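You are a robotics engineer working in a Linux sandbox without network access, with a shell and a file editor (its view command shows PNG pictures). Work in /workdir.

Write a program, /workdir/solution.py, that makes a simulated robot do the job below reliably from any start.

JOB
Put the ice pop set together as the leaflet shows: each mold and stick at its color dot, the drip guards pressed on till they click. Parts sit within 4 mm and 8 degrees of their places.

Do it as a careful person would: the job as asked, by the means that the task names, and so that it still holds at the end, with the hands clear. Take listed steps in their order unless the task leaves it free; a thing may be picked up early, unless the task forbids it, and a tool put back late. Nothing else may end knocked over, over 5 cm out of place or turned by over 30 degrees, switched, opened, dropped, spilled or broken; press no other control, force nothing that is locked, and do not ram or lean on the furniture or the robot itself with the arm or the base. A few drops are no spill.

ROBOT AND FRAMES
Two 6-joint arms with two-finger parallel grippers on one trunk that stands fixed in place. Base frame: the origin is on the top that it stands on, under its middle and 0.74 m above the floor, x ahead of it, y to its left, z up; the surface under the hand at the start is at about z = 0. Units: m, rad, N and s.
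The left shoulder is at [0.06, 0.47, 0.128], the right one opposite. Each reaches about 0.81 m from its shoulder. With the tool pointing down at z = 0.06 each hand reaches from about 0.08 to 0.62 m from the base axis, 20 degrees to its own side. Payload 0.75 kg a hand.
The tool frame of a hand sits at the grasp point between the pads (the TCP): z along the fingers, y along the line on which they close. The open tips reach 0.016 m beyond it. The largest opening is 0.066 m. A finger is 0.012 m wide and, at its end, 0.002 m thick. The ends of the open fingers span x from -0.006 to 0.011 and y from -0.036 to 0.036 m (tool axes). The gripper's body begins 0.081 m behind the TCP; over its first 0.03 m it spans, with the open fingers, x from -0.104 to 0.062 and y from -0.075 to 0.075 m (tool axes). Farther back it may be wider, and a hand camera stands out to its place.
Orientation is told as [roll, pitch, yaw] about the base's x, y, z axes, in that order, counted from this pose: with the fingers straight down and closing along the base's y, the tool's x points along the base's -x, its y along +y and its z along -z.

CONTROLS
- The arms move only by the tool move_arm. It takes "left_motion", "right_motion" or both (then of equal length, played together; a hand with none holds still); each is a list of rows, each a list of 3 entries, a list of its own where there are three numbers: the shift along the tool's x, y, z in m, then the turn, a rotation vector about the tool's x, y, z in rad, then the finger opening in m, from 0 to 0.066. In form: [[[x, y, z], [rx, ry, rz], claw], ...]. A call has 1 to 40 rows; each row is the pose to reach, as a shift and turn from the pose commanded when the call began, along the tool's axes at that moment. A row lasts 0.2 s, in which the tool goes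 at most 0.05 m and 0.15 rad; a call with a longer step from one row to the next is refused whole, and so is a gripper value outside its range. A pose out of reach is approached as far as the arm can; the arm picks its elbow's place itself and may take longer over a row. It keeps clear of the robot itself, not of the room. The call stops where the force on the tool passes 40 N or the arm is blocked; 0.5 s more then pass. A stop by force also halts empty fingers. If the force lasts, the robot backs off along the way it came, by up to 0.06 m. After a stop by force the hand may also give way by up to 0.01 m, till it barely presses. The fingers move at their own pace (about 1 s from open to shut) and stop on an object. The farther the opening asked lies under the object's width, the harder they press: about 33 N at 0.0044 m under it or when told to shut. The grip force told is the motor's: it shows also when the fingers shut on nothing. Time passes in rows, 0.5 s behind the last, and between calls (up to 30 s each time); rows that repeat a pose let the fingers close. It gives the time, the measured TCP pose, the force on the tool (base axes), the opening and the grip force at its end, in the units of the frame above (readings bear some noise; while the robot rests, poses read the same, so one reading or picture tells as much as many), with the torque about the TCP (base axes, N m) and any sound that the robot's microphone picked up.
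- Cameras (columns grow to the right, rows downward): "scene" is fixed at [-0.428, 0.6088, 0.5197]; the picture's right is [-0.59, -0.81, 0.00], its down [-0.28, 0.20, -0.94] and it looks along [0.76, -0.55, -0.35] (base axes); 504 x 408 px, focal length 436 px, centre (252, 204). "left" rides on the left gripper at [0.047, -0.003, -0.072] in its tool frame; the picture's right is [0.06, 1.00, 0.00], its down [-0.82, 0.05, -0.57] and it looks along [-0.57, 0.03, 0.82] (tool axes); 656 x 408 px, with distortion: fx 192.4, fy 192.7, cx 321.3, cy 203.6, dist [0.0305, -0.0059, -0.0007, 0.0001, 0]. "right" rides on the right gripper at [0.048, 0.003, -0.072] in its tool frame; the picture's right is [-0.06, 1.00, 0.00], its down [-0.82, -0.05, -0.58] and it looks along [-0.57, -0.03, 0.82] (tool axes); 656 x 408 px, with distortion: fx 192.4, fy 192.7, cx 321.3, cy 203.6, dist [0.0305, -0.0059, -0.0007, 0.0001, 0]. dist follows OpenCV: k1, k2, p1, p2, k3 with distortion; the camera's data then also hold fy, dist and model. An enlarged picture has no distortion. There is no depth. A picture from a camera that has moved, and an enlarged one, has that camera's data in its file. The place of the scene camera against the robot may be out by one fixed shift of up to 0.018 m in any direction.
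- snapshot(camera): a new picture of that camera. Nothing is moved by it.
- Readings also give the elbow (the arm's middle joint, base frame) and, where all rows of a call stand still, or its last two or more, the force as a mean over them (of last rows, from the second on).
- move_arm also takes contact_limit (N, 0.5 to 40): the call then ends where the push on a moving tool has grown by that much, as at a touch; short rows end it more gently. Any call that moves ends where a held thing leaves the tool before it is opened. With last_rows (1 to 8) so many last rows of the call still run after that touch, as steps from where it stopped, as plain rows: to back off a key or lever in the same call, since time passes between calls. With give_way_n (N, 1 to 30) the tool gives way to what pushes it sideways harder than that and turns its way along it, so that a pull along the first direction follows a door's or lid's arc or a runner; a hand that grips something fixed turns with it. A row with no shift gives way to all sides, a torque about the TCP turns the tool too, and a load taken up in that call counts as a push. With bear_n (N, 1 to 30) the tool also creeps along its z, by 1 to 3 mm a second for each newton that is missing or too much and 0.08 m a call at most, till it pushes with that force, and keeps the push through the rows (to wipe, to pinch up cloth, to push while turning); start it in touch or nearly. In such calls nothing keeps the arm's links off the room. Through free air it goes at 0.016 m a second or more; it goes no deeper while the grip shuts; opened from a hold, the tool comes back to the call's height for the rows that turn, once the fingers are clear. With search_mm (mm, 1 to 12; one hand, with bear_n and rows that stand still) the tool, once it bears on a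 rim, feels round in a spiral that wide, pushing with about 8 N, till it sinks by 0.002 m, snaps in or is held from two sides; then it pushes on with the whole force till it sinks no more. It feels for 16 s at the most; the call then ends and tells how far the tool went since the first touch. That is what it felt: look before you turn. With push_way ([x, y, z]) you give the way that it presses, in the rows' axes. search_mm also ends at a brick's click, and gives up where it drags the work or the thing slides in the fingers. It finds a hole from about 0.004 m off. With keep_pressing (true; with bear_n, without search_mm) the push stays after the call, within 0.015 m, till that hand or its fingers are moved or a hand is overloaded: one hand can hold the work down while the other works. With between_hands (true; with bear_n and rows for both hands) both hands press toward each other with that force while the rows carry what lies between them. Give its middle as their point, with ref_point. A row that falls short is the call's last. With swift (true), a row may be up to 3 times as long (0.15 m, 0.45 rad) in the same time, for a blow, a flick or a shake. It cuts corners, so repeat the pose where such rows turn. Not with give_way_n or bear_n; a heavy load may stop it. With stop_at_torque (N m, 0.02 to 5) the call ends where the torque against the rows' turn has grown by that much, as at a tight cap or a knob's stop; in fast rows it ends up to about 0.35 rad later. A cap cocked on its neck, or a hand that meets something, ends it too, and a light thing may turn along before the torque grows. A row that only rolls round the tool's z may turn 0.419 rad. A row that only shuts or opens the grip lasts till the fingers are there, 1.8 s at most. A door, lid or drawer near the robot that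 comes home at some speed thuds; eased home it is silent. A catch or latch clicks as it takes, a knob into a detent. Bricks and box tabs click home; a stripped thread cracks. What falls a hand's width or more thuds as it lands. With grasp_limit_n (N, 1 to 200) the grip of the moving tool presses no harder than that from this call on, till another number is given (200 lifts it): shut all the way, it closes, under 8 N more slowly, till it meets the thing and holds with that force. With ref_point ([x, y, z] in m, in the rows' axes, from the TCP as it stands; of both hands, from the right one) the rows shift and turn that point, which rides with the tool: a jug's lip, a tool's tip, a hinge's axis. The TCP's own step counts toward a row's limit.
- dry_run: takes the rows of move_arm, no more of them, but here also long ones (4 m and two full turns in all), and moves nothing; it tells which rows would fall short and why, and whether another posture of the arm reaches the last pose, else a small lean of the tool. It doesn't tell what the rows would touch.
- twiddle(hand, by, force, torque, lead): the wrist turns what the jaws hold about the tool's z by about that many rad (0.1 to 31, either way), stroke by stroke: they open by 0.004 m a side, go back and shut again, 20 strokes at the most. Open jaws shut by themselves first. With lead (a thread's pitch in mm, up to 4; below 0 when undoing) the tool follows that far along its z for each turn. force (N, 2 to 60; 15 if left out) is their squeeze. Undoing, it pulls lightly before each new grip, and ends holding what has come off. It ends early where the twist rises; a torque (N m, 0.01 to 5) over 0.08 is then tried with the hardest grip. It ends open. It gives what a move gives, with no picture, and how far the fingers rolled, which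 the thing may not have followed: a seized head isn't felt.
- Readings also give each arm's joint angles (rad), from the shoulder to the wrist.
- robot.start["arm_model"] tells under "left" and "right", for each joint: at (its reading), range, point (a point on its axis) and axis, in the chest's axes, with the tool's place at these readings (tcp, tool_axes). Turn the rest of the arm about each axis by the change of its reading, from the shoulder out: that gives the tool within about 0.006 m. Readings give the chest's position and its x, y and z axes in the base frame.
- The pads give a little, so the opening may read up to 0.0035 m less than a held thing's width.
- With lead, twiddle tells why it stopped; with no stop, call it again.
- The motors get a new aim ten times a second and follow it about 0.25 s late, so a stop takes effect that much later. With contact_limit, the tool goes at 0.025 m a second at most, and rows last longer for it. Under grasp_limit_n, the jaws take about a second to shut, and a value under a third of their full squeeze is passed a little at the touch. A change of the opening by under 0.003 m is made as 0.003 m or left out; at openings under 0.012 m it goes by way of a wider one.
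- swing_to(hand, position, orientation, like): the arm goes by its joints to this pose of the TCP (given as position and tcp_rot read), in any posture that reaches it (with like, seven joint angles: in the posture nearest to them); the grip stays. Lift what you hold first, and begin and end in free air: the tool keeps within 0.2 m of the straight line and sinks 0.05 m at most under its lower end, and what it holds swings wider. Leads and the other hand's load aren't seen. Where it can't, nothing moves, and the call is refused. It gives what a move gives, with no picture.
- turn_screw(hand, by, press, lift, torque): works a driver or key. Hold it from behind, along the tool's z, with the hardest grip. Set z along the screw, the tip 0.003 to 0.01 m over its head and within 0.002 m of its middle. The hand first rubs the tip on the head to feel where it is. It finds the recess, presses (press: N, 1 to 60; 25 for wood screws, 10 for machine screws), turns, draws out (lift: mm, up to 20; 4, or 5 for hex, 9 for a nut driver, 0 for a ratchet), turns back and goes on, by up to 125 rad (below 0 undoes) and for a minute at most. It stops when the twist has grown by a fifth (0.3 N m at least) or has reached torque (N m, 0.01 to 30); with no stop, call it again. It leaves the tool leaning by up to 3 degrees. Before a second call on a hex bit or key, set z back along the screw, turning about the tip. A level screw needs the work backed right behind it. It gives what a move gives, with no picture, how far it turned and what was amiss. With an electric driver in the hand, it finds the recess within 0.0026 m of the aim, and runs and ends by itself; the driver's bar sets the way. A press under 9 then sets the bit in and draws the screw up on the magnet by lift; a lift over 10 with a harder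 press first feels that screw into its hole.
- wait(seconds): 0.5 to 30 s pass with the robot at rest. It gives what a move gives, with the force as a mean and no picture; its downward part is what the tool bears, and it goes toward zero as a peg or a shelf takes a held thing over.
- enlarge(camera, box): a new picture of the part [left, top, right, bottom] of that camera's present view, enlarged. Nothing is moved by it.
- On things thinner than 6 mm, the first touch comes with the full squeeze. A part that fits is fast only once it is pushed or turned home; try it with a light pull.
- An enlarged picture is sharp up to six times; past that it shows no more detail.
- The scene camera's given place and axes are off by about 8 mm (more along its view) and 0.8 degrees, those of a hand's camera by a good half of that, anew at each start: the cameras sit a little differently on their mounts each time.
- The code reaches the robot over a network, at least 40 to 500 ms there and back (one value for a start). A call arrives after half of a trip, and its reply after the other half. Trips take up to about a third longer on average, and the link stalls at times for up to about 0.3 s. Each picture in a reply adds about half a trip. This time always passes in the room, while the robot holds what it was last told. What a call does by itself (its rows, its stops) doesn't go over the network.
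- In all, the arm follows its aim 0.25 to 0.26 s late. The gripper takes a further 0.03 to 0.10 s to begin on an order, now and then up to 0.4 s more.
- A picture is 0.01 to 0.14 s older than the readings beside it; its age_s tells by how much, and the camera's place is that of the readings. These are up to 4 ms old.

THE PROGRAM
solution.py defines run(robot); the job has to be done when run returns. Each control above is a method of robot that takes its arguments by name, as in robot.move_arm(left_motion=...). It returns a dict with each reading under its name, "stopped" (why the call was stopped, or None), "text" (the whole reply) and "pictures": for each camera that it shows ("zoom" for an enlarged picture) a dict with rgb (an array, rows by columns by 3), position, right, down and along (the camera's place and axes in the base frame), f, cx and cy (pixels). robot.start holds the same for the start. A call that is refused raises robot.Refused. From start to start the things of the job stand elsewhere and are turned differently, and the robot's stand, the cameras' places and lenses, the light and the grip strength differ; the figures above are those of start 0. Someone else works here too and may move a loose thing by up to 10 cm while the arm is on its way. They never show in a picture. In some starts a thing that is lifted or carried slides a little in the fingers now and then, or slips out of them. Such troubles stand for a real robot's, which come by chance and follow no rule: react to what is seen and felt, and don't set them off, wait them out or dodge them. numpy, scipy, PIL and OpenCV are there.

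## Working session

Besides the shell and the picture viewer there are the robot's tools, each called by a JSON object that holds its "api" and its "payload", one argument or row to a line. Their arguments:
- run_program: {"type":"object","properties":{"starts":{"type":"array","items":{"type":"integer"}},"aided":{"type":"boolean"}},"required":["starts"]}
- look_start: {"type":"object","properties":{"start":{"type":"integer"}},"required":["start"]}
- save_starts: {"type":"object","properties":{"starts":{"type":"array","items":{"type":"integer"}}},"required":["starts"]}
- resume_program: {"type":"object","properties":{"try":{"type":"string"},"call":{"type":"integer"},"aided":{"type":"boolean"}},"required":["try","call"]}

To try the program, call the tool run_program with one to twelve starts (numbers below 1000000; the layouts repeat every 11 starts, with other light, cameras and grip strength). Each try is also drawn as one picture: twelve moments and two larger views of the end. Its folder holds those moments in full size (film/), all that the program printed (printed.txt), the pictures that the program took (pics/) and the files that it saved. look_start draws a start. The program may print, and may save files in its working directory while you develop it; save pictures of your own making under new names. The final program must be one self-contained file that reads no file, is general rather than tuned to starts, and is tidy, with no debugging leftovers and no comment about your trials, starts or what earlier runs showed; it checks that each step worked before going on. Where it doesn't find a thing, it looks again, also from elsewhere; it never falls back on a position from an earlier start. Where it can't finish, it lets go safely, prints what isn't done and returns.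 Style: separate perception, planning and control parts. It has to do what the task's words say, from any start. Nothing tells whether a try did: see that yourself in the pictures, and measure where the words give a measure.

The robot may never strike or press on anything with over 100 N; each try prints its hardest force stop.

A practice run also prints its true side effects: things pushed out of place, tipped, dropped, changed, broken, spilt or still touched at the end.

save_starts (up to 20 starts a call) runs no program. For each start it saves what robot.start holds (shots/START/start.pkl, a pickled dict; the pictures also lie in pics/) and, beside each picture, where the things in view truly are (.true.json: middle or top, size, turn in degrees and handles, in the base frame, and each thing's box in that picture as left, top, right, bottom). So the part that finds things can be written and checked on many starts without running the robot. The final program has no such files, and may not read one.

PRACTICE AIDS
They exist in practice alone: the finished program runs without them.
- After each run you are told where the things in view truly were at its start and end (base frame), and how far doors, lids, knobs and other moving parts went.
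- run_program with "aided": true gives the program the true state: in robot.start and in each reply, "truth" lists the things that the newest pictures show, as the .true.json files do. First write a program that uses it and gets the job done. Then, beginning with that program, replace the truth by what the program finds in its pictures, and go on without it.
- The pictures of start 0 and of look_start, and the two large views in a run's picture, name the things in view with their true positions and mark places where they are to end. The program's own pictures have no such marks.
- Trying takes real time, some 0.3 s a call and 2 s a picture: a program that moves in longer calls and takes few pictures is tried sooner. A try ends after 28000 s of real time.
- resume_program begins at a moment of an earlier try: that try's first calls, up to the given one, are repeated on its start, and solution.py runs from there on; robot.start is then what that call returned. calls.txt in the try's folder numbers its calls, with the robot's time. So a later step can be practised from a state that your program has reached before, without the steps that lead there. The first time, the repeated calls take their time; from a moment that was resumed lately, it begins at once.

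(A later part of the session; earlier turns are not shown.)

```bash
cd /workdir; cat src/e_scene.py; cat src/h_control.py
```

```text
CELL = 0.005
CELLS = np.stack(np.meshgrid(np.arange(-0.5, 0.9, CELL), np.arange(-0.9, 0.9, CELL), 0.0, indexing="ij"), -1)[:, :, 0]
FARTHEST = 0.6
TALLEST = 0.27


def without_specks(mask, size):
    """The part of a mask of cells that a disc of this size can sweep."""
    disc = cv2.getStructuringElement(cv2.MORPH_ELLIPSE, (round(size / CELL) | 1,) * 2)
    return cv2.morphologyEx(mask.astype(np.uint8), cv2.MORPH_OPEN, disc) > 0


def signed_distance(mask):
    return CELL * (ndimage.distance_transform_edt(~mask) - ndimage.distance_transform_edt(mask))


def large_patches(mask, area):
    patches, count = ndimage.label(mask)
    return [patches == index for index in 1 + np.flatnonzero(np.bincount(patches.ravel())[1:] * CELL ** 2 > area)]


def cells_under(blocks, margin):
    under = np.zeros(CELLS.shape[:2], bool)
    for block in blocks:
        near = length(CELLS[..., :2] - block.pose[:2, 3]) < length(block.half) + margin
        under[near] |= block.distance(CELLS[near] + (0, 0, block.pose[Z, 3])) < margin
    return under


def cells_shown(view, cells):
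    return view.locate(cells)[2] & (length(cells - view.camera[:3, 3]) < FARTHEST)


class Ground:
    """A map of the table: how far it reaches, where it is bare, where boards lie and where something tall may stand."""

    def __init__(self, views, parts):
        labels = np.array([labels_at(view, unexplained(view, parts), CELLS) * cells_shown(view, CELLS) for view in views])
        seen, table, wood = (labels > DARK).sum(0), (labels == TABLE).sum(0), (labels == WOOD).sum(0)
        feet = cells_under([block for block in FIXED_BLOCKS if block.pose[Z, 3] < 0.05], 0.0)
        surely = np.any([feet] + large_patches(without_specks(table > 0.6 * seen, 0.03), 0.015), 0)
        top = np.zeros(feet.shape, np.uint8)
        cv2.fillConvexPoly(top, cv2.convexHull(np.argwhere(surely.T).astype(np.int32)), 1)
        self.inward = -signed_distance(top > 0)
        bare, wooden = (table > 0.3 * seen) & (self.inward > 0), (wood > 0.3 * seen) & (self.inward > 0)
        self.boards = [block for patch in large_patches(without_specks(wooden, 0.01), 0.012) for block in self.board(patch)]
        known = bare | wooden | cells_under([block for part in parts for block in part.blocks()] + self.boards, 0.008)
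        self.bare = signed_distance(~bare | cells_under(self.boards, 0.0) | feet)
        self.tall = signed_distance(without_specks(~known & (signed_distance(feet) > 0.03), 0.035)) - 0.01
        self.open = ~without_specks(~known, 0.13) & (self.inward > 0) & ~feet

    @staticmethod
    def board(patch):
        """The blocks of the board that a wooden patch of cells shows."""
        centre, size, angle = cv2.minAreaRect(CELLS[patch][:, :2].astype(np.float32))
        pose, half = shift(*centre) @ turn(Z, (angle + 90 * (size[X] > size[Y])) * DEG), np.sort(size) / 2
        holders = MOLD_HOLDERS if length(half - MOLD_BOARD_HALF) < min(0.02, length(half - STICK_BOARD_HALF)) else []
        return [Block(pose, (*half, BOARD_TOP), 0.01)] + [Block(pose @ holder, MOLD_HOLDER_HALF) for holder in holders]

    def gaps(self, points):
        """How far the points are from anything tall and from walls, which may stand a little beyond the table."""
        index = np.clip(((points[..., :2] - CELLS[0, 0, :2]) / CELL + 0.5).astype(int), 0, np.array(CELLS.shape[:2]) - 1)
        row, column = index[..., 0], index[..., 1]
        return np.minimum(self.inward[row, column] + 0.06, np.maximum(self.tall[row, column], points[..., Z] - TALLEST))


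class Scene:
    """What is known of the table and of the parts on it."""

    def __init__(self):
        self.parts, self.dots, self.clicked = [], (), set()
        self.ground, self.first_seen, self.riders = None, [], []

    @property
    def stand(self):
        return next((part for part in self.parts if part.shape is STAND), None)

    def others(self, *parts):
        return [part for part in self.parts if part not in parts]

    def blocks(self, *without):
        """The obstacles on the table; a stick that was first seen upright stands in a holder."""
        holders = [Block(shift(*part.pose[:2, 3], STICK_HOLDER_HALF[Z]) @ turn(Z, heading_of(part.pose)), STICK_HOLDER_HALF)
                   for part in self.first_seen if part.shape is STICK and part.pose[Z, Z] > 0.9 and part.pose[Z, 3] < 0.075]
        return self.ground.boards + holders + [block for part in self.others(*without) for block in part.blocks()]

    def colour(self, shape, slot):
        return WHITE if shape is GUARD else self.dots[slot]

    def missing(self, shape):
        """The colours of the parts of this shape whose place is not known."""
        colours = [self.colour(shape, slot) for slot in range(len(self.dots))]
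        for part in self.parts:
            if part.shape is shape:
                colours.remove(part.colour)
        return colours

    def seat(self, shape, slot):
        """The pose that a part is to have at a slot."""
        below = self.stand.pose @ shift(SLOT_X[slot], SLOT_Y) if shape is MOLD else self.seat(STEPS[shape].base, slot)
        return below @ shift(z=STEPS[shape].seat)

    def seated(self, shape, slot):
        """The part of this shape that sits at a slot, if any does."""
        if shape is STAND:
            return self.stand
        return next((part for part in self.parts if part.shape is shape and part.colour == self.colour(shape, slot)
                     and sits(part.pose, self.seat(shape, slot), 3.5 * MM, 6 * DEG)), None)

    def all_seated(self):
        return [part for shape in STEPS for slot in range(len(self.dots)) if (part := self.seated(shape, slot))]

    def move(self, part, pose):
        """Takes in a new pose of a part; what sits in the stand moves along with it."""
        change = pose @ invert(part.pose)
        for moved in [part] + (self.all_seated() if part.shape is STAND else []):
            moved.pose = change @ moved.pose

    def forget(self, part):
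        if part.shape is STAND:
            self.riders = [(rider, invert(part.pose) @ rider.pose) for rider in self.all_seated()]
        self.parts = self.others(part, *[rider for rider, _ in self.riders])

    def add(self, part):
        self.parts.append(part)
        if part.shape is STAND:
            self.parts += [Part(rider.shape, rider.colour, part.pose @ offset) for rider, offset in self.riders]
            self.riders = []

    def supports(self, shape):
        """The points on which a part of this shape may rest."""
        points = [CELLS[self.ground.open]]
        if shape is not STAND:
            points += [CELLS[cells_under([block], 0.0) & self.ground.open] + (0, 0, block.pose[Z, 3] + block.half[Z])
                       for block in self.blocks() if block.pose[Z, Z] > 0.99]
        return np.vstack(points)

    def free_spots(self, near, count):
        """Bare places with room round them, the nearest first."""
        spots = CELLS[(self.ground.bare > 0.045) & ~cells_under(self.blocks(), 0.055)]
        spots, chosen = spots[np.argsort(length(spots - near))], []
        while len(spots) and len(chosen) < count:
            chosen.append(spots[0])
            spots = spots[length(spots - spots[0]) > 0.06]
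        return np.reshape(chosen, (-1, 3))


def sits(pose, seat, distance, angle):
    """Whether a part is this near to a pose, either way round."""
    distances, angles = apart(pose, seat @ turn(Z, np.array([0, np.pi])))
    return distances[0] < distance and angles.min() < angle
# ---------------------------------------------------------------------------------------------------------------------
# Control
# ---------------------------------------------------------------------------------------------------------------------


class Trouble(Exception):
    """A step did not work out."""


class Play:
    """Learns how far each joint's aim has to lead the joint, against its sag and against its friction.

    A joint's lead is: a local bias + a constant + sag * load + heading * (friction + growth * |load|).
    """

    def __init__(self, side):
        self.side = side
        self.terms = np.zeros((6, 5))
        self.terms[:, 1:] = 1e-3 * np.array([(0, 0, 2.7, 0), (-3, -3.4, 9, 1.4), (-4, 0, 5.5, 0),
                                             (0, -13, 1.5, 0), (0, -2, 2, 0), (0, 0, 3, 0)])
        spread = np.array([[1, 2, 0, 1, 0], [3, 5, 1, 4, 0.6], [2, 5, 1, 3, 0.6],
                           [1, 2, 2, 1, 0], [2, 3, 2, 2, 0], [1, 2, 0, 2, 0]]) * 1e-3
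        self.doubt = spread[:, :, None] ** 2 * np.eye(5)
        self.noise = np.array([0.7, 1.5, 1.5, 1, 1.5, 1]) * 1e-3

    def factors(self, joints, heading):
        load = gravity_load(self.side, joints)
        return np.stack(np.broadcast_arrays(1.0, 1.0, load, heading, heading * np.abs(load)), -1)

    def lead(self, joints, heading):
        return (self.factors(joints, heading) * self.terms).sum(-1)

    def learn(self, joints, heading, miss, travel):
        """Takes in by how much the joints missed their goal at the end of a move."""
        fading = np.exp(-travel / 0.5)
        self.terms[:, 0] *= fading
        self.doubt[:, 0, :] *= fading
        self.doubt[:, :, 0] *= fading
        self.doubt[:, 0, 0] += self.noise ** 2 * (2 * (1 - fading ** 2) + 0.3)
        factors = self.factors(joints, heading)
        for joint in np.flatnonzero(heading):
            link = self.doubt[joint] @ factors[joint]
            expected = factors[joint] @ link + self.noise[joint] ** 2
            gain = link / max(expected, miss[joint] ** 2 / 6)
            self.terms[joint] += gain * miss[joint]
            self.doubt[joint] -= np.outer(gain, link)


class Link:
    """The calls to the robot and its newest readings."""

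    def __init__(self, robot):
        self.robot, self.readings = robot, robot.start

    def call(self, name, **arguments):
        reply = getattr(self.robot, name)(**arguments)
        if "left_position" in reply:
            self.readings = reply
        return reply


class Arm:
    """Moves one arm by its joint angles as they read."""
    STIFFNESS = np.array([300, 400, 300, 80, 90, 50])

    def __init__(self, link, side):
        self.link, self.side, self.play = link, side, Play(side)
        mount = invert(self.read_pose()) @ camera_pose(link.readings["pictures"][side])
        self.calibration = Calibration(side, mount, Palette())
        self.opening, self.aim, self.heading, self.snaps = WIDEST, None, np.zeros(6), 0

    def read(self, name):
        return np.array(self.link.readings[f"{self.side}_{name}"])

    def read_pose(self):
        return make_pose(Rotation.from_euler("xyz", self.read("tcp_rot")).as_matrix(), self.read("position")) @ POINTING_DOWN

    def joints(self):
        """The joint readings, refined by the position, which is told more finely."""
        joints = self.read("joint angles")[[0, 1, 3, 4, 5, 6]] * JOINT_SIGNS[self.side]
        motion = jacobian(self.side, joints)[:3]
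        miss = self.read("position") - tool_pose(self.side, joints)[:3, 3]
        return joints + motion.T @ np.linalg.solve(motion @ motion.T + 0.005 * np.eye(3), miss)

    def tool(self):
        return self.calibration.tool(self.joints())

    def anchor(self):
        """Sets the commanded pose, from which all rows count, to a known one that holds the arm where it is."""
        joints = self.joints()
        self.aim, self.heading = tool_pose(self.side, joints + self.play.lead(joints, 0)), np.zeros(6)
        angles = Rotation.from_matrix((self.aim @ POINTING_DOWN)[:3, :3]).as_euler("xyz")
        try:
            self.link.call("swing_to", hand=self.side, position=self.aim[:3, 3].tolist(), orientation=angles.tolist(),
                           like=self.read("joint angles").tolist())
        except self.link.robot.Refused:
            self.aim = self.read_pose()

    def send(self, aims):
        """Plays a row for each of these joint aims."""
        if self.aim is None:
            self.anchor()
        poses = [self.aim]
        for pose in tool_pose(self.side, aims):
            distance, angle = apart(poses[-1], pose)
            count = 1 + int(max(distance / 0.047, angle / 0.14))
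            poses.extend(blend(poses[-1], pose, np.arange(1, count + 1) / count))
        for first in range(1, len(poses), 40):
            twists = to_twist(invert(self.aim) @ np.array(poses[first:first + 40]))
            rows = [[twist[:3].tolist(), twist[3:].tolist(), self.opening] for twist in twists]
            reply = self.link.call("move_arm", **{f"{self.side}_motion": rows})
            self.aim = self.aim @ from_twist(twists[-1])
            self.snaps += any(sound in str(reply.get("heard")) for sound in ("snap", "click"))
            if reply["stopped"] or "short by" in reply["text"]:
                self.aim = None
                raise Trouble(f"the {self.side} arm stopped: {reply['stopped'] or 'out of reach'}")

    def follow(self, path, step=0.035, free=True, onward=False):
        """Follows joint angles, about a step a row, to a halt.

        In free air it learns from how it ends. If it is to go onward, the aims stay against the joints' friction.
        """
        start = self.joints()
        path = np.vstack([start, path])
        tools = tool_pose(self.side, path)
        distance, angle = apart(tools[:-1], tools[1:])
        progress = np.concatenate([[0], np.cumsum(np.maximum(distance / step, angle / min(0.125, 6 * step)) + 1e-9)])
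        pace = np.cumsum([0.6] + [1] * int(progress[-1]) + [0.5, 0.15])
        goals = np.stack([np.interp(pace / pace[-1] * progress[-1], progress, angles) for angles in path.T], -1)
        goals, here, headings = np.vstack([goals] + 2 * [goals[-1]]), start, [self.heading]
        for goal in goals:
            moves = np.abs(goal - here) > 4e-4
            headings.append(np.where(moves, np.sign(goal - here), headings[-1]))
            here = np.where(moves, goal, here)
        aims = goals + self.play.lead(goals, np.array(headings[1:]))
        self.send(aims if onward else np.vstack([aims, goals[-1] + self.play.lead(goals[-1], 0)]))
        self.heading = headings[-1] * onward
        if free:
            self.play.learn(goals[-1], headings[-1], goals[-1] - self.joints(), length(goals[-1] - start))

    def glide(self, tool, step=0.008, free=True, onward=True):
        """Takes the tool straight to a pose."""
        distance, angle = apart(self.tool(), tool)
        path = self.calibration.joints(blend(self.tool(), tool, np.linspace(0, 1, 2 + int(max(distance / 0.005, angle / 0.03)))))
        if joint_room(path).min() < -0.02 or np.abs(np.diff(path, axis=0)).max() > 0.3:
            raise Trouble(f"the {self.side} arm cannot reach that far")
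        self.follow(path[1:], step, free, onward)

    def lower(self, tool, depth, point):
        """Takes the tool down to a pose, with a point of its frame well in line before the last `depth`."""
        def miss(height):
            return (place_points(self.tool(), point[None]) - place_points(shift(z=height) @ tool, point[None]))[0]

        for gap in (HOVER, 0.01, 0.007, 0.005, 0.0038, 0.0028):
            self.glide(shift(z=depth + gap) @ tool)
            if gap < 0.006 and length(miss(depth + gap)[:2]) < 0.45 * MM:
                break
        for height in sorted({max(depth - 0.005, 0), 0}, reverse=True):
            self.glide(shift(z=height) @ tool, step=0.004, free=False)
            if miss(height)[Z] > 0.003:
                raise Trouble("the part does not go in")

    def press(self, most):
        """Presses the fingertips straight down, harder and harder, till something snaps; tells whether it did."""
        joints, snaps = self.joints(), self.snaps
        tips = (tool_pose(self.side, joints) @ TIPS)[:3, 3]
        leverage, aim = jacobian(self.side, joints, tips)[:3].T, joints + self.play.lead(joints, self.heading)
        push = np.zeros(3)
        while self.snaps == snaps and self.read("wrist_force")[Z] < most and push[Z] > -2 * most:
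            drift = (tool_pose(self.side, self.joints()) @ TIPS)[:3, 3] - tips
            push -= (*np.clip(500 * drift[:2], -2, 2), np.clip(0.4 * (most - self.read("wrist_force")[Z]), 1.5, 8))
            self.send(np.array([aim + leverage @ push / self.STIFFNESS] * 2))
        return self.snaps > snaps

    def grip(self, opening):
        self.opening = float(opening)
        self.link.call("move_arm", **{f"{self.side}_motion": [[[0, 0, 0], [0, 0, 0], self.opening]]})

    def look(self, box=NEAR_BOX):
        reply = self.link.call("enlarge", camera=self.side, box=list(box))
        return View(reply["pictures"]["zoom"], self.calibration, float(self.read("opening")))


class Arms:
    """Both arms: one is out at a time, while the other waits at its home."""

    def __init__(self, robot):
        link = Link(robot)
        self.by_side = {side: Arm(link, side) for side in SIDES}
        self.scene, self.carried = Scene(), None
        self.planner = Planner(self.scene, {arm.side: arm.calibration for arm in self})

    def __iter__(self):
        return iter(self.by_side.values())

    def other(self, arm):
        return next(other for other in self if other is not arm)

    def holds(self, arm):
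        return self.carried is not None and self.carried.side == arm.side

    def move(self, arm, joints, opening=WIDEST):
        """Takes an arm to a posture, clear of everything; empty fingers open as told."""
        if self.holds(arm):
            part = self.carried.part
            load = Part(part.shape, part.colour, invert(self.carried.grasp)).spheres()
            spheres = np.vstack([hand_spheres(self.carried.width), load])
        else:
            spheres, arm.opening = hand_spheres(opening), opening
        around = self.planner.surroundings(arm.side, other_joints=self.other(arm).joints())
        path = around.route(arm.joints(), joints, spheres) if joint_room(joints) > 0 else None
        if path is None:
            raise Trouble(f"the {arm.side} arm has no free way")
        arm.follow(path)

    def park(self, arm):
        if np.abs(arm.joints() - self.planner.homes[arm.side]).max() > 0.1:
            self.move(arm, self.planner.homes[arm.side])

    def go(self, arm, joints, opening=WIDEST):
        self.park(self.other(arm))
        self.move(arm, joints, opening)
```

```bash
cd /workdir; cat src/f_planning.py
```

```text
# ---------------------------------------------------------------------------------------------------------------------
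# Planning
# ---------------------------------------------------------------------------------------------------------------------

AMPLE = 0.03  # a gap that counts as plenty
OVER_PARTS = 0.145  # a height that clears whatever part stands on the table
APPROACH = 0.045  # the straight stretch before a grip and after a release
HOVER = 0.014  # the height over its entry from which a part goes straight down
PAD = shift(0.003, 0, 0.008)  # the middle of the pads in the tool's frame
TIPS = shift(0.0035, 0, 0.016)
PRESS_OPENING = 0.01
OPEN_HAND = hand_spheres(WIDEST)


def lowest_point(tools, spheres):
    return (tools[..., Z, :3] @ spheres[:, :3].T - spheres[:, 3]).min(-1) + tools[..., Z, 3]


class Surroundings:
    """What one arm has to keep clear of. Its hand, with what that holds, is given as spheres in the tool's frame."""

    def __init__(self, calibration, blocks, ground):
        self.calibration, self.ground = calibration, ground
        self.blocks = FIXED_BLOCKS + list(blocks)

    def block_gaps(self, points, radii):
        """For each row of spheres the least gap to the table or a block, up to what counts as ample."""
        radii = np.broadcast_to(radii, points.shape[:-1]).ravel()
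        flat = points.reshape(-1, 3)
        gaps = np.minimum(flat[:, Z] - radii, AMPLE)
        lowest = np.argsort(flat[:, Z])
        x, y, z = flat[lowest].T.copy()
        for block in self.blocks:
            centre, extent = block.pose[:3, 3], np.abs(block.pose[:3, :3]) @ block.half + radii.max(initial=0) + AMPLE
            below = slice(np.searchsorted(z, centre[Z] + extent[Z]))
            near = lowest[below][(np.abs(x[below] - centre[X]) < extent[X]) & (np.abs(y[below] - centre[Y]) < extent[Y])]
            gaps[near] = np.minimum(gaps[near], block.distance(flat[near]) - radii[near])
        return gaps.reshape(points.shape[:-1]).min(-1)

    def clearance(self, joints, spheres):
        """The least gap of arm and hand in each of these postures."""
        gaps = [np.zeros(0)]
        for first in range(0, joints.size // 6, 500):
            _, upper, fore, _, _, _, tool = self.calibration.links(joints.reshape(-1, 6)[first:first + 500])
            arm = np.concatenate([place_points(upper, np.linspace((0, 0, 0.2), (0, 0, 0.3), 3)),
                                  place_points(fore, np.linspace((0, 0, 0), (FOREARM, 0, 0), 8))], 1)
            hand = place_points(tool, spheres[:, :3])
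            body = place_points(invert(fore) @ tool, BODY_POINTS[BODY_POINTS[:, Z] > -0.14])
            body[..., X] -= np.clip(body[..., X], 0, FOREARM)
            gaps.append(np.min([self.block_gaps(hand, spheres[:, 3]), self.block_gaps(arm, 0.045),
                                (self.ground.gaps(hand) - spheres[:, 3]).min(-1), 2 * (length(body).min(-1) - 0.035)], 0))
        return np.concatenate(gaps).reshape(joints.shape[:-1])

    def postures(self, tools, gap):
        """The joint angles for those of the tool poses that the open hand can take, high over the parts."""
        joints = self.calibration.joints(tools[lowest_point(tools, OPEN_HAND) > OVER_PARTS])
        joints = joints[joint_room(joints) > 0.1]
        return joints[self.clearance(joints, OPEN_HAND) > gap]

    def drawbacks(self, way, spheres, costs):
        """Adds to the costs how awkward it is to visit these tool poses in turn; infinite where it cannot be done."""
        tools = np.stack(np.broadcast_arrays(*way), -3)
        lean = np.arccos(np.clip(-tools[..., 0, Z, Z], -1, 1))
        costs = np.where(lean < 70 * DEG, costs + 0.6 * lean, np.inf)
        able = np.isfinite(costs)
        joints = self.calibration.joints(tools[able])
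        room = joint_room(joints).min(-1)
        fine = (room > 0.05) & (np.ptp(joints, axis=1).max(-1) < 1.2) & (lowest_point(tools[able][:, 0], spheres) > 0)
        gaps = np.zeros(len(joints))
        gaps[fine] = self.clearance(joints[fine], spheres).min(-1)
        costs[able] += np.where(gaps > 0.3 * MM, 200 * np.maximum(0.005 - gaps, 0) + 20 * np.maximum(0.015 - gaps, 0)
                                + 3 * np.maximum(0.3 - room, 0), np.inf)
        return costs

    def route(self, start, goal, spheres):
        """An arch of joint angles between two postures that keeps clear, and over the parts if it can; else None."""
        ends = np.array([start, goal])
        tools = self.calibration.tool(ends)
        motion = jacobian(self.calibration.side, ends) * np.array([1, 1, 1, 0.15, 0.15, 0.15])[:, None]
        spread = np.swapaxes(motion, 1, 2) @ np.linalg.inv(motion @ np.swapaxes(motion, 1, 2) + 0.002 * np.eye(6))
        share = np.linspace(0, 1, 14 + int(np.abs(goal - start).max() / 0.06))[:, None]
        end_gaps, end_heights = self.clearance(ends, spheres) - 2 * MM, lowest_point(tools, spheres) - 0.01
        wanted = np.minimum((end_gaps + 0.05 * np.hstack([share, 1 - share])).min(1), 0.02)
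        random, options = np.random.default_rng(0), []
        for attempt in range(150):
            rise = np.zeros((2, 6))
            rise[:, Z] = 0.04 * attempt if attempt < 8 else random.uniform(0, 0.35, 2)
            if attempt >= 8:
                rise[:, :2] = random.normal(0, 0.0008 * attempt, (2, 2))
            inner = np.clip(ends + (spread @ rise[..., None])[..., 0], JOINT_LOW + 0.03, JOINT_HIGH - 0.03)
            path = ((1 - share) ** 3 * start + 3 * share * (1 - share) ** 2 * inner[0]
                    + 3 * share ** 2 * (1 - share) * inner[1] + share ** 3 * goal)
            along, gaps = self.calibration.tool(path), self.clearance(path, spheres)
            heights = np.minimum((end_heights + 0.7 * length(along[:, None, :2, 3] - tools[:, :2, 3])).min(1), OVER_PARTS)
            if gaps.min() > min(0, *end_gaps):
                options.append((max(0, *wanted - gaps) + 0.2 * max(0, *heights - lowest_point(along, spheres)), path))
            if options and min(flaw for flaw, _ in options) <= 1e-4 * max(attempt - 7, 0):
                break
        return min(options, key=lambda option: option[0])[1] if options else None


def arm_blocks(calibration, joints):
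    """An arm at rest as obstacles for the other one."""
    shoulder, upper, fore, _, wrist, _, tool = calibration.links(joints)
    bend = (upper @ shift(0, 0, UPPER_ARM[Z] + 0.03))[:3, 3]
    return [Block.rod(shoulder[:3, 3], bend, 0.06), Block.rod(fore[:3, 3], wrist[:3, 3], 0.06),
            Block(tool @ shift(-0.028, 0, -0.115), (0.11, 0.1, 0.14))]


def high_postures(around):
    """Postures with the hand pointing down from over everything, spread over the arm's half of the table."""
    outward = np.sign(SHOULDER[around.calibration.side][Y])
    x, y, roll = combinations(np.arange(-0.2, 0.55, 0.075), outward * np.arange(0, 0.7, 0.075), np.arange(8) * 45 * DEG)
    return around.postures(shift(x, y, TALLEST + 0.045) @ turn(Z, roll) @ POINTING_DOWN, 0.02)


def home_posture(around):
    """Where an arm waits out of the way of the other."""
    postures = high_postures(around)
    aside = length(around.calibration.tool(postures)[:, :2, 3] - SHOULDER[around.calibration.side][:2] - (0.2, 0))
    return postures[np.argmin(aside + 0.02 * np.abs(postures[:, 5]))]


def survey_posture(around, present, sample, views, focus):
    """The posture whose view adds the most to the views so far, and how much (square metres), by a sample view."""
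    cells = CELLS[::5, ::5][around.ground.inward[::5, ::5] > -0.08]
    reaches = {side: length(cells[:, :2] - SHOULDER[side][:2]) for side in SIDES}
    reach = reaches[around.calibration.side]
    cells = cells[(reach > 0.11) & (reach < 0.65) & (reach <= np.min(list(reaches.values()), 0))]
    times = sum((cells_shown(view, cells) for view in views), np.zeros(len(cells)))
    worth = np.maximum(1 - 0.65 * times, 0) * (5 * CELL) ** 2
    if focus is not None:
        worth *= 1 + 10 * np.exp(-(length(cells[:, :2] - focus[:2]) / 0.15) ** 2)
    postures = high_postures(around)
    gains = cells_shown(sample, place_points(sample.camera @ invert(around.calibration.camera(postures)), cells)) @ worth
    best = np.argmax(gains / (3 + np.abs(postures - present).max(1)))
    return postures[best], gains[best]


def viewing_postures(around, target, distances):
    """Postures all round that have a point in that part of the hand camera's picture which the fingers leave free."""
    distance, lean, heading, roll = combinations(distances, np.array([0, 20, 38]) * DEG, np.arange(8) * 45 * DEG,
                                                 np.arange(12) * 30 * DEG)
    tools = (shift(*target) @ turn(Z, heading) @ turn(Y, lean) @ turn(Z, roll - heading) @ POINTING_DOWN
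             @ shift(-0.03, 0, -distance))
    return around.postures(tools[(lean > 0) | (heading == 0)], 0.02)


def calibration_postures(around, stand, count):
    """The postures whose views of the stand together tell the most about the arm's errors."""
    postures = viewing_postures(around, stand[:3, 3], (0.17, 0.23))
    slopes = around.calibration.sensitivity(postures, stand) / Sighting.NOISE[:, None]
    gains, chosen = np.swapaxes(slopes, 1, 2) @ slopes, []
    information = np.diag(np.r_[Calibration.SPREAD, 0.01, 0.01, 0.05] ** -2.0)
    for _ in range(min(count, len(postures))):
        best = np.argmax(np.linalg.slogdet(information + gains)[1])
        information, gains[best] = information + gains[best], 0
        chosen.append(postures[best])
    return chosen


def inspection_posture(around, present, spot, views):
    """A posture with a close and free view of a spot from another side than these views, or None."""
    postures = viewing_postures(around, spot, max(OVER_PARTS + 0.02 - spot[Z], 0.1) + np.array([0, 0.035, 0.07]))
    if not len(postures):
        return None
    rays = around.calibration.camera(postures)[:, :3, 3] - spot
    blocked = around.block_gaps(spot + rays[:, None] * np.linspace(0.2, 1, 12)[:, None], 0.0) < 0.01
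    alike = sum(unit(rays) @ unit(view.camera[:3, 3] - spot) > np.cos(30 * DEG) for view in views)
    return postures[np.argmin(0.3 * np.abs(postures - present).max(1) + 6 * length(rays) + 2 * blocked + 3 * alike)]


def grasps_of(shape):
    """For each of the two ways across a part: its width, tool poses in its frame, and their costs."""
    step, sets = STEPS[shape], []
    leans = np.array([0, 180] + [sign * lean for lean in (15, 30, 42, 52, 65, 90, 135) for sign in (-1, 1)]) * DEG
    height, setback, lean, flip = combinations(step.grips, step.setbacks, leans, (0, np.pi))
    blocks = Part(shape, WHITE, np.eye(4)).blocks()
    for across, heading, cost in ((X, np.pi / 2, 0.0), (Y, 0.0, step.wide_cost)):
        poses = shift(z=height) @ turn(Z, heading + flip) @ turn(Y, lean) @ POINTING_DOWN @ invert(PAD) @ shift(z=-setback)
        body = place_points(poses, BODY_POINTS).reshape(-1, 3)
        free = np.min([block.distance(body) for block in blocks], 0).reshape(len(poses), -1).min(1) > 0.012
        sets.append((2 * shape.half[across], poses[free], (cost + 50 * setback + 20 * (step.grips[0] - height))[free]))
    return sets


GRASPS = {shape: grasps_of(shape) for shape in STEPS}


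def opening_to_grip(width):
    return min(width + 0.016, WIDEST)


def opening_to_release(width):
    return min(width + 0.012, WIDEST)


def lookout(shape, depth, tool):
    """The tool's pose from which the camera shows both the held part and where it is to go."""
    aside, above = STEPS[shape].lookout
    return shift(z=depth + above) @ tool @ shift(-aside)


@dataclass
class Place:
    """Where a part can be let go: on a base at a slot or, without a base, on the table."""
    offset: np.ndarray
    base: Part = None
    depth: float = 0.0
    drop: float = 0.0

    @property
    def pose(self):
        return self.offset if self.base is None else self.base.pose @ self.offset


@dataclass
class Transfer:
    """A part's way toward a slot in one hand: straight there, or to a rest on the table."""
    part: Part
    slot: int
    side: str
    width: float
    grasp: np.ndarray
    rest: Place
    cost: float


class Planner:
    """Chooses arms, grips and places."""
    EASY = 3.0  # a cost up to which no other way is sought
    DETOUR = 1.0
    DEAD_END = 12.0  # the cost of a rest from which no single transfer leads on

    def __init__(self, scene, calibrations):
        self.scene, self.calibrations, self.homes = scene, calibrations, {}
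        self.random, self.troubles = np.random.default_rng(0), 0

    def surroundings(self, side, *without, other_joints=None):
        other = SIDES[1 - SIDES.index(side)]
        other_arm = arm_blocks(self.calibrations[other], self.homes[other] if other_joints is None else other_joints)
        return Surroundings(self.calibrations[side], self.scene.blocks(*without) + other_arm, self.scene.ground)

    def whim(self, costs):
        """Varies the costs after troubles, so that the same thing is not tried over and over."""
        return costs + self.random.uniform(0, 0.3 * min(self.troubles, 4), np.shape(costs))

    def seats(self, shape, slot):
        step = STEPS[shape]
        on_base = shift(SLOT_X[slot], SLOT_Y) if shape is MOLD else np.eye(4)
        return [Place(on_base @ shift(z=step.seat + drop) @ turn(Z, flip), self.scene.seated(step.base, slot),
                      step.depth - drop, drop) for drop in step.drops for flip in (0, np.pi)]

    def rests(self, shape, near, way):
        axis, angle = way
        return [Place(shift(*spot) @ turn(Z, heading * DEG) @ shape.resting(turn(axis, angle * DEG)))
                for spot in self.scene.free_spots(near, 8) for heading in range(0, 360, 30)]

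    def pick_costs(self, side, part, poses, width, grasps, costs):
        """The costs of gripping a part in each of the poses (rows) with each of the grasps (columns)."""
        tools = poses[:, None] @ grasps
        way = [tools, tools @ shift(z=-APPROACH), shift(z=STEPS[part.shape].lift) @ tools]
        return self.surroundings(side, part).drawbacks(way, hand_spheres(opening_to_grip(width)), costs)

    def put_costs(self, side, part, places, width, grasps, costs):
        """The costs of setting a part down in each of the places (rows) with each of the grasps (columns)."""
        tools = np.array([place.pose for place in places])[:, None] @ grasps
        depths, drops = np.array([[(place.depth, place.drop)] for place in places]).transpose(2, 0, 1)
        way = [tools, tools @ shift(z=-APPROACH), shift(z=depths + HOVER) @ tools, lookout(part.shape, depths, tools)]
        return self.surroundings(side, part).drawbacks(way, hand_spheres(opening_to_release(width)), costs + 40 * drops)

    def legs(self, part, slot):
        """For each arm and way across the part: the grasps with their costs where it lies and at its seat."""
        for side, (width, grasps, costs) in itertools.product(SIDES, GRASPS[part.shape]):
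            yield (side, width, grasps, self.pick_costs(side, part, part.pose[None], width, grasps, self.whim(costs))[0],
                   self.put_costs(side, part, self.seats(part.shape, slot), width, grasps, costs).min(0))

    def direct(self, part, slot):
        options = []
        for side, width, grasps, pick, put in self.legs(part, slot):
            best = np.argmin(pick + put)
            options.append(Transfer(part, slot, side, width, grasps[best], None, pick[best] + put[best]))
        return min(options, key=lambda option: option.cost)

    def detour(self, part, slot):
        """The first half of the best way by a rest on the table."""
        legs, options = list(self.legs(part, slot)), []
        for way in STEPS[part.shape].rests:
            rests = self.rests(part.shape, (part.pose[:3, 3] + self.scene.seat(part.shape, slot)[:3, 3]) / 2, way)
            if not rests or any(option.cost < self.DEAD_END / 2 for option in options):
                break
            poses = np.array([rest.pose for rest in rests])
            onward = self.DEAD_END - 2 * poses[:, Z, Z]
            for side, width, grasps, _, put in legs:
                best = np.argsort(put)[:16]
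                onward = np.minimum(onward, self.pick_costs(side, part, poses, width, grasps[best], put[best]).min(1))
            for side, width, grasps, pick, _ in legs:
                costs = self.put_costs(side, part, rests, width, grasps, pick + self.DETOUR + onward[:, None] / 2)
                row, column = np.unravel_index(np.argmin(costs), costs.shape)
                options.append(Transfer(part, slot, side, width, grasps[column], rests[row], costs[row, column]))
        return options

    def next_transfer(self, shape):
        """The most awkward of the easy transfers, as it would only get harder; failing that the best of all, or None."""
        seated = self.scene.all_seated()
        tasks = [[(part, slot) for part in self.scene.others(*seated)
                  if part.shape is shape and part.colour == self.scene.colour(shape, slot)]
                 for slot in range(4) if not self.scene.seated(shape, slot)]
        options = [min((self.direct(*task) for task in choices), key=lambda option: option.cost)
                   for choices in tasks if choices]
        if any(option.cost < self.EASY for option in options):
            return max((option for option in options if option.cost < self.EASY), key=lambda option: option.cost)
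        for task in itertools.chain(*tasks):
            options += self.detour(*task)
            if min(option.cost for option in options) < self.DEAD_END / 2:
                break
        return min((option for option in options if np.isfinite(option.cost)), key=lambda option: option.cost, default=None)

    def place_for(self, transfer, seat_allowed):
        """The best place for a held part, as it sits in the hand: its seat, the planned rest or any other; or None."""
        part = transfer.part
        choices = [self.seats(part.shape, transfer.slot)] if seat_allowed and transfer.rest is None else []
        choices += [[transfer.rest]] if transfer.rest else []
        choices = itertools.chain(choices, (self.rests(part.shape, self.scene.stand.pose[:3, 3], way)
                                            for way in STEPS[part.shape].rests))
        for places in filter(None, choices):
            costs = self.put_costs(transfer.side, part, places, transfer.width, transfer.grasp[None], 0.0)[:, 0]
            if np.isfinite(costs.min()):
                return places[np.argmin(costs)]
        return None

    def press(self, guard, handy):
        """An arm and a pose of its tool in the guard's frame with the fingertips on the guard's floor, or None."""
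        heading, lean = combinations(np.arange(4) * np.pi / 2, np.array([0, -12, 12, -24, 24]) * DEG)
        poses = (shift(z=TRAY_FLOOR + 0.0065 * np.abs(np.sin(lean))) @ turn(Z, heading) @ turn(Y, lean)
                 @ POINTING_DOWN @ invert(TIPS))
        way = [guard.pose @ poses, shift(z=APPROACH) @ guard.pose @ poses]
        costs = np.array([self.surroundings(side, guard).drawbacks(way, hand_spheres(PRESS_OPENING),
                                                                   self.whim(np.abs(lean) + 0.4 * (side != handy)))
                          for side in SIDES])
        side, best = np.unravel_index(np.argmin(costs), costs.shape)
        return (SIDES[side], poses[best]) if np.isfinite(costs.min()) else None
```

```bash
cd /workdir; cat src/j_job.py
```

```text
# ---------------------------------------------------------------------------------------------------------------------
# The job
# ---------------------------------------------------------------------------------------------------------------------


class Scout:
    """Takes the cameras round to map the table, to calibrate the arms and to find the parts."""

    def __init__(self, arms):
        self.arms, self.scene, self.planner = arms, arms.scene, arms.planner
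        self.views = []  # those since something last moved
        self.map_views, self.samples, self.mapping, self.focus = [], {}, True, None

    def look(self, arm, box=NEAR_BOX):
        view = arm.look(box)
        self.views.append(view)
        if self.mapping:
            self.map_views.append(view)
        if box == WIDE_BOX:
            self.samples[arm.side] = view
        return view

    def chart(self, finger_margin=1.5 * MM):
        """Draws the map anew, with the colours and the cameras' places as they are now known."""
        for arm in self.arms:
            arm.calibration.palette = Palette([view for view in self.map_views if view.calibration is arm.calibration])
        for view in self.map_views:
            view.update(finger_margin)
        self.scene.ground = Ground(self.map_views, self.scene.first_seen)

    def choose_homes(self):
        for arm in self.arms:
            self.planner.homes[arm.side] = home_posture(Surroundings(arm.calibration, [], self.scene.ground))

    def map_table(self):
        for arm in self.arms:
            self.look(arm, WIDE_BOX)
        self.chart(5 * MM)
        self.choose_homes()
        for _ in self.survey(list(self.views)):
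            self.chart(5 * MM)

    def by_nearness(self, point):
        return sorted(self.arms, key=lambda arm: length(SHOULDER[arm.side] - point))

    def survey(self, views):
        """Adds wide views to these till they cover the table; yields after each."""
        for arm in self.arms if self.focus is None else self.by_nearness(self.focus):
            for _ in range(12):
                posture, gain = survey_posture(self.planner.surroundings(arm.side), arm.joints(), self.samples[arm.side],
                                               views, self.focus)
                if gain < 0.008:
                    break
                self.arms.go(arm, posture)
                views.append(self.look(arm, WIDE_BOX))
                yield

    def calibrate(self):
        """Calibrates both arms on views of the stand, and reads its dots."""
        stand, sightings = self.scene.stand, []
        for arm in self.by_nearness(self.views[-1].camera[:3, 3]):
            postures = calibration_postures(self.planner.surroundings(arm.side), stand.pose, 7)
            while postures:
                postures.sort(key=lambda posture: -np.abs(posture - arm.joints()).max())
                self.arms.go(arm, postures.pop())
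                view = self.look(arm)
                view.update(5 * MM)
                fit = sight_stand(view, stand.pose)
                if fit.quality > 0.65:
                    sightings.append(Sighting(view, fit))
                    stand.pose = calibrate([each.calibration for each in self.arms], sightings)
            if sum(sighting.view.calibration is arm.calibration and sighting.misfit < 6 for sighting in sightings) < 5:
                self.lose(stand)
                raise Trouble("the views of the stand do not agree")
        self.scene.first_seen = [Part(STAND, WHITE, stand.pose)]
        self.chart()
        self.choose_homes()
        self.scene.dots = read_dots(stand.pose, [sighting.view for sighting in sightings])

    def close_views(self, spot, count):
        """So many close views of a spot from different sides, recent ones as far as there are any."""
        views = []
        for view in self.views[::-1]:
            ray = view.camera[:3, 3] - spot
            shown = view.locate(spot + rounded_outline(0.035, 0.035, 0.035, 0, 2))[2].all() and length(ray) < 0.3
            if shown and all(unit(ray) @ unit(other.camera[:3, 3] - spot) < np.cos(22 * DEG) for other in views):
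                views.append(view)
        for arm in self.by_nearness(spot):
            while len(views) < count:
                posture = inspection_posture(self.planner.surroundings(arm.side), arm.joints(), spot, views)
                if posture is None:
                    break
                self.arms.go(arm, posture)
                views.append(self.look(arm))
        return views[:max(count, 3)]

    def examine(self, shape, colour, spot):
        """The pose of such a part at a spot, if close views show one."""
        supports = self.scene.supports(shape)
        for count in (2, 3):
            views = self.close_views(spot, count)
            if shape is STAND:
                fits = [sight_stand(view, Finder(shape, colour, [view], self.scene.parts).identify(supports, spot).pose)
                        for view in views]
                fit = max(fits, key=lambda fit: fit.quality, default=Fit(None))
                if fit.quality > 0.6:
                    return level_stand(fit.pose)
            else:
                fit = Finder(shape, colour, views, self.scene.parts).identify(supports, spot)
                if fit.quality > 0.62 and fit.agreement > 0.5:
                    return fit.pose
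            if fit.agreement < 0.4:
                break
        return None

    def find(self, shape, colour, rounds=2):
        """Looks for a part in the recent views and then, round after round, from all over the table."""
        for round_ in range(rounds + 1):
            if round_:
                self.views = []
            tried = []
            for _ in self.survey([]) if round_ else [None] * bool(self.views):
                for spot in Finder(shape, colour, self.views, self.scene.parts).spots(self.scene.supports(shape))[:3]:
                    if all(length(spot - other) > 0.02 for other in tried):
                        tried.append(spot)
                        pose = self.examine(shape, colour, spot)
                        if pose is not None:
                            self.scene.add(Part(shape, colour, pose))
                            self.scene.first_seen.append(Part(shape, colour, pose))
                            return True
        return False

    def take_stock(self, shapes, rounds):
        """Finds the missing parts of these shapes."""
        missing = [(shape, colour) for shape in shapes for colour in self.scene.missing(shape)]
        if any([self.find(shape, colour, rounds) for shape, colour in missing]):
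            self.scene.ground = Ground(self.map_views, self.scene.first_seen)

    def lose(self, part):
        """Forgets a part that is not where it was thought to be, and all views that may show it there."""
        self.scene.forget(part)
        self.views, self.focus = [], part.pose[:3, 3]

    def confirm(self, part, view, held=()):
        """Refines a part's pose in a view; if it is not there, that is trouble."""
        fixed = part.shape is STAND or part in self.scene.all_seated()
        known = [other for other in self.scene.others(part) if other.shape is not STAND] + list(held)
        fit = refit(part, view, known, fixed)
        if fit.quality > 0.55 and fit.filled > 0.3:
            self.scene.move(part, fit.pose)
        elif part.shape is STAND or not fixed or fit.filled < 0.3:
            self.lose(part)
            raise Trouble(f"the {describe(part.shape, part.colour)} is not where it was")


class Worker:
    """Picks parts up, sets them down and presses guards home."""

    def __init__(self, arms, scout):
        self.arms, self.scout, self.scene, self.planner = arms, scout, arms.scene, arms.planner

    def pick(self, transfer):
        arm, part = self.arms.by_side[transfer.side], transfer.part
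        planned = part.pose
        self.arms.go(arm, arm.calibration.joints(planned @ transfer.grasp @ shift(z=-APPROACH)), opening_to_grip(transfer.width))
        self.scout.confirm(part, arm.look())
        cost = self.planner.pick_costs(arm.side, part, part.pose[None], transfer.width, transfer.grasp[None], 0.0)
        if not sits(part.pose, planned, 5 * MM, 7 * DEG) or np.isinf(cost).all():
            return
        self.scout.views, self.scout.mapping = [], False
        try:
            for gap in (0.03, 0.008, 0.0):
                arm.glide(part.pose @ transfer.grasp @ shift(z=-gap), free=gap > 0)
            arm.grip(0)
            if not 0.7 * transfer.width < arm.read("opening") < transfer.width + 0.003:
                raise Trouble(f"the fingers missed the {describe(part.shape, part.colour)}")
        except Trouble:
            self.let_go(arm, opening_to_grip(transfer.width))
            self.scout.lose(part)
            raise
        self.scene.forget(part)
        self.arms.carried = transfer
        arm.glide(shift(z=STEPS[part.shape].lift) @ arm.tool(), step=0.005)
        self.check_hold()

    def let_go(self, arm, opening):
        arm.grip(opening)
        arm.glide(arm.tool() @ shift(z=-APPROACH), onward=False)

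    def check_hold(self):
        """Notices if the held part has slipped out."""
        transfer = self.arms.carried
        arm = self.arms.by_side[transfer.side]
        if arm.read("opening") < 0.7 * transfer.width:
            self.arms.carried, self.scout.views, self.scout.focus = None, [], arm.tool()[:3, 3]
            raise Trouble(f"the {describe(transfer.part.shape, transfer.part.colour)} slipped out")

    def measure_hold(self, arm):
        """Finds how the part sits in the hand; returns the view."""
        self.check_hold()
        transfer, view = self.arms.carried, arm.look()
        part, tool = transfer.part, arm.calibration.tool(view.joints)
        part.pose = tool @ invert(transfer.grasp)
        fit = fit_in_hand(view, part, tool @ PAD)
        if fit.quality < 0.5:
            raise Trouble(f"the {describe(part.shape, part.colour)} does not show well in the hand")
        part.pose, transfer.grasp = fit.pose, invert(fit.pose) @ tool
        return view

    def check_place(self, place, view, part):
        if place.base is None:
            ring = place.pose[:3, 3] * (1, 1, 0) + np.vstack([rounded_outline(r, r, r, 0) for r in (0.02, 0.04)])
            labels = labels_at(view, unexplained(view, [part]), ring)
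            if (labels >= RED).sum() > 2:
                self.scene.ground.bare[length(CELLS - place.pose[:3, 3]) < 0.08] = 0
                self.arms.carried.rest = None
                raise Trouble("the place on the table is taken")
        else:
            for base in dict.fromkeys([self.scene.stand, place.base]):
                self.scout.confirm(base, view, [part])

    def put(self, seat_allowed=True):
        transfer = self.arms.carried
        arm, part, place = self.arms.by_side[transfer.side], transfer.part, self.planner.place_for(transfer, seat_allowed)
        if place is None:
            raise Trouble(f"there is no place for the {describe(part.shape, part.colour)} as it is held")
        planned = place.pose @ transfer.grasp
        self.arms.go(arm, arm.calibration.joints(lookout(part.shape, place.depth, planned)))
        self.check_place(place, self.measure_hold(arm), part)
        tool = place.pose @ transfer.grasp
        if not sits(tool, planned, 8 * MM, 6 * DEG):
            return
        self.scout.views = []
        try:
            arm.lower(tool, place.depth, (invert(transfer.grasp) @ shift(z=-part.shape.half[Z]))[:3, 3])
            self.measure_hold(arm)
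            if not sits(part.pose, place.pose, 3 * MM, 5 * DEG):
                raise Trouble(f"the {describe(part.shape, part.colour)} does not sit right")
        except Trouble:
            arm.glide(shift(z=max(tool[Z, 3] + place.depth + HOVER - arm.tool()[Z, 3], 0)) @ arm.tool(), step=0.005)
            raise
        part.pose, self.arms.carried = shift(z=-place.drop) @ part.pose, None
        self.scene.add(part)
        self.scene.clicked -= {transfer.slot} if part.shape is GUARD and place.base else set()
        self.let_go(arm, opening_to_release(transfer.width))
        self.scout.confirm(part, arm.look())

    def press(self, slot, handy):
        guard = self.scene.seated(GUARD, slot)
        plan = self.planner.press(guard, handy)
        if plan is None:
            raise Trouble("no hand can press the guard")
        arm, touch = self.arms.by_side[plan[0]], plan[1]
        self.arms.go(arm, arm.calibration.joints(shift(z=APPROACH) @ guard.pose @ touch), PRESS_OPENING)
        view = arm.look()
        for part in (self.scene.stand, guard):
            self.scout.confirm(part, view)
        try:
            for gap in (0.014, 0.004, -0.0005):
                arm.glide(shift(z=gap) @ guard.pose @ touch, free=gap > 0)
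            if not arm.press(PRESS_FORCE):
                raise Trouble("the guard did not click")
            self.scene.clicked.add(slot)
        finally:
            arm.glide(shift(z=APPROACH) @ guard.pose @ touch, onward=False)

    def give_up_part(self):
        """Lowers what is held onto the nearest bare place and lets go of it."""
        transfer = self.arms.carried
        arm = self.arms.by_side[transfer.side]
        tool, load = arm.tool(), Part(transfer.part.shape, WHITE, invert(transfer.grasp)).spheres()
        height = lowest_point(tool, np.vstack([load, hand_spheres(transfer.width)]))
        for spot in self.scene.free_spots(tool[:3, 3], 8):
            low = shift(*(spot[:2] - tool[:2, 3]), -height) @ tool
            if joint_room(arm.calibration.joints(shift(z=np.array([0, 0.05])) @ low)).min() > 0.05:
                self.arms.go(arm, arm.calibration.joints(shift(z=0.05) @ low))
                arm.glide(low, free=False)
                self.arms.carried = None
                return self.let_go(arm, opening_to_release(transfer.width))


PRESS_FORCE = 35.0


def describe(shape, colour):
    return f"{COLOUR_NAMES[colour]} {shape.name}" if colour in COLOUR_NAMES else shape.name


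class Job:
    """Goes through the leaflet's steps, always on from what is known to be done."""
    MOST_MOVES, MOST_TROUBLES = 120, 25

    def __init__(self, robot):
        self.arms = Arms(robot)
        self.scene, self.planner = self.arms.scene, self.arms.planner
        self.scout = Scout(self.arms)
        self.worker = Worker(self.arms, self.scout)
        self.mapped, self.checked, self.handy, self.presses = False, False, SIDES[0], [0] * 4

    def unfinished(self, shape):
        return [slot for slot in range(4) if not self.scene.seated(shape, slot)]

    def advance(self):
        """Does the next thing; tells whether there is any point in going on."""
        scene = self.scene
        if not self.mapped:
            self.scout.map_table()
            self.mapped = True
        if scene.stand is None:
            return self.scout.find(STAND, WHITE)
        if not scene.dots:
            self.scout.calibrate()
        if self.scout.mapping:
            self.scout.take_stock((MOLD, STICK, GUARD), rounds=0)
        if self.arms.carried:
            self.worker.put()
            return True
        for slot in range(4):
            if scene.seated(GUARD, slot) and slot not in scene.clicked and self.presses[slot] < 3:
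                self.presses[slot] += 1
                self.worker.press(slot, self.handy)
                return True
        for shape in STEPS:
            if self.unfinished(shape):
                self.checked = False
                self.scout.take_stock([shape], rounds=2)
                transfer = self.planner.next_transfer(shape)
                if transfer is not None:
                    self.handy = transfer.side
                    self.worker.pick(transfer)
                return transfer is not None or not self.unfinished(shape)
        self.checked, checked = True, self.checked
        if not checked:
            self.check_set()
        return not checked

    def check_set(self):
        """Looks the finished set over."""
        view = self.scout.close_views(self.scene.stand.pose[:3, 3] + (0, 0, 0.09), 1)[0]
        for part in [self.scene.stand] + [part for part in self.scene.all_seated() if part.shape is STICK]:
            if view.locate(place_points(part.pose, part.shape.corners))[2].mean() > 0.9:
                self.scout.confirm(part, view)

    def assemble(self):
        for _ in range(self.MOST_MOVES):
            try:
                if self.arms.carried:
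                    self.arms.by_side[self.arms.carried.side].grip(0)
                    self.worker.check_hold()
                if self.planner.troubles >= self.MOST_TROUBLES or not self.advance():
                    break
            except Trouble as trouble:
                print(f"Trouble: {trouble}.")
                self.planner.troubles += 1

    def withdraw(self):
        """Sets down what is still held and takes both hands clear."""
        steps = [self.worker.give_up_part] if self.arms.carried else []
        for step in steps + [lambda arm=arm: self.arms.park(arm) for arm in self.arms if self.planner.homes]:
            try:
                step()
            except Trouble as trouble:
                print(f"Trouble: {trouble}.")

    def shortfalls(self):
        if self.scene.stand is None or not self.scene.dots:
            return ["the stand was not found"]
        names = [COLOUR_NAMES[colour] for colour in self.scene.dots]
        return ([f"no {shape.name} sits at the {names[slot]} dot" for shape in STEPS for slot in self.unfinished(shape)]
                + [f"no click was heard at the {names[slot]} dot" for slot in range(4) if slot not in self.scene.clicked])


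def run(robot):
    job = Job(robot)
    job.assemble()
    job.withdraw()
    shortfalls = job.shortfalls()
    print(f"Not done: {'; '.join(shortfalls)}." if shortfalls else "The ice pop set is put together.")
```

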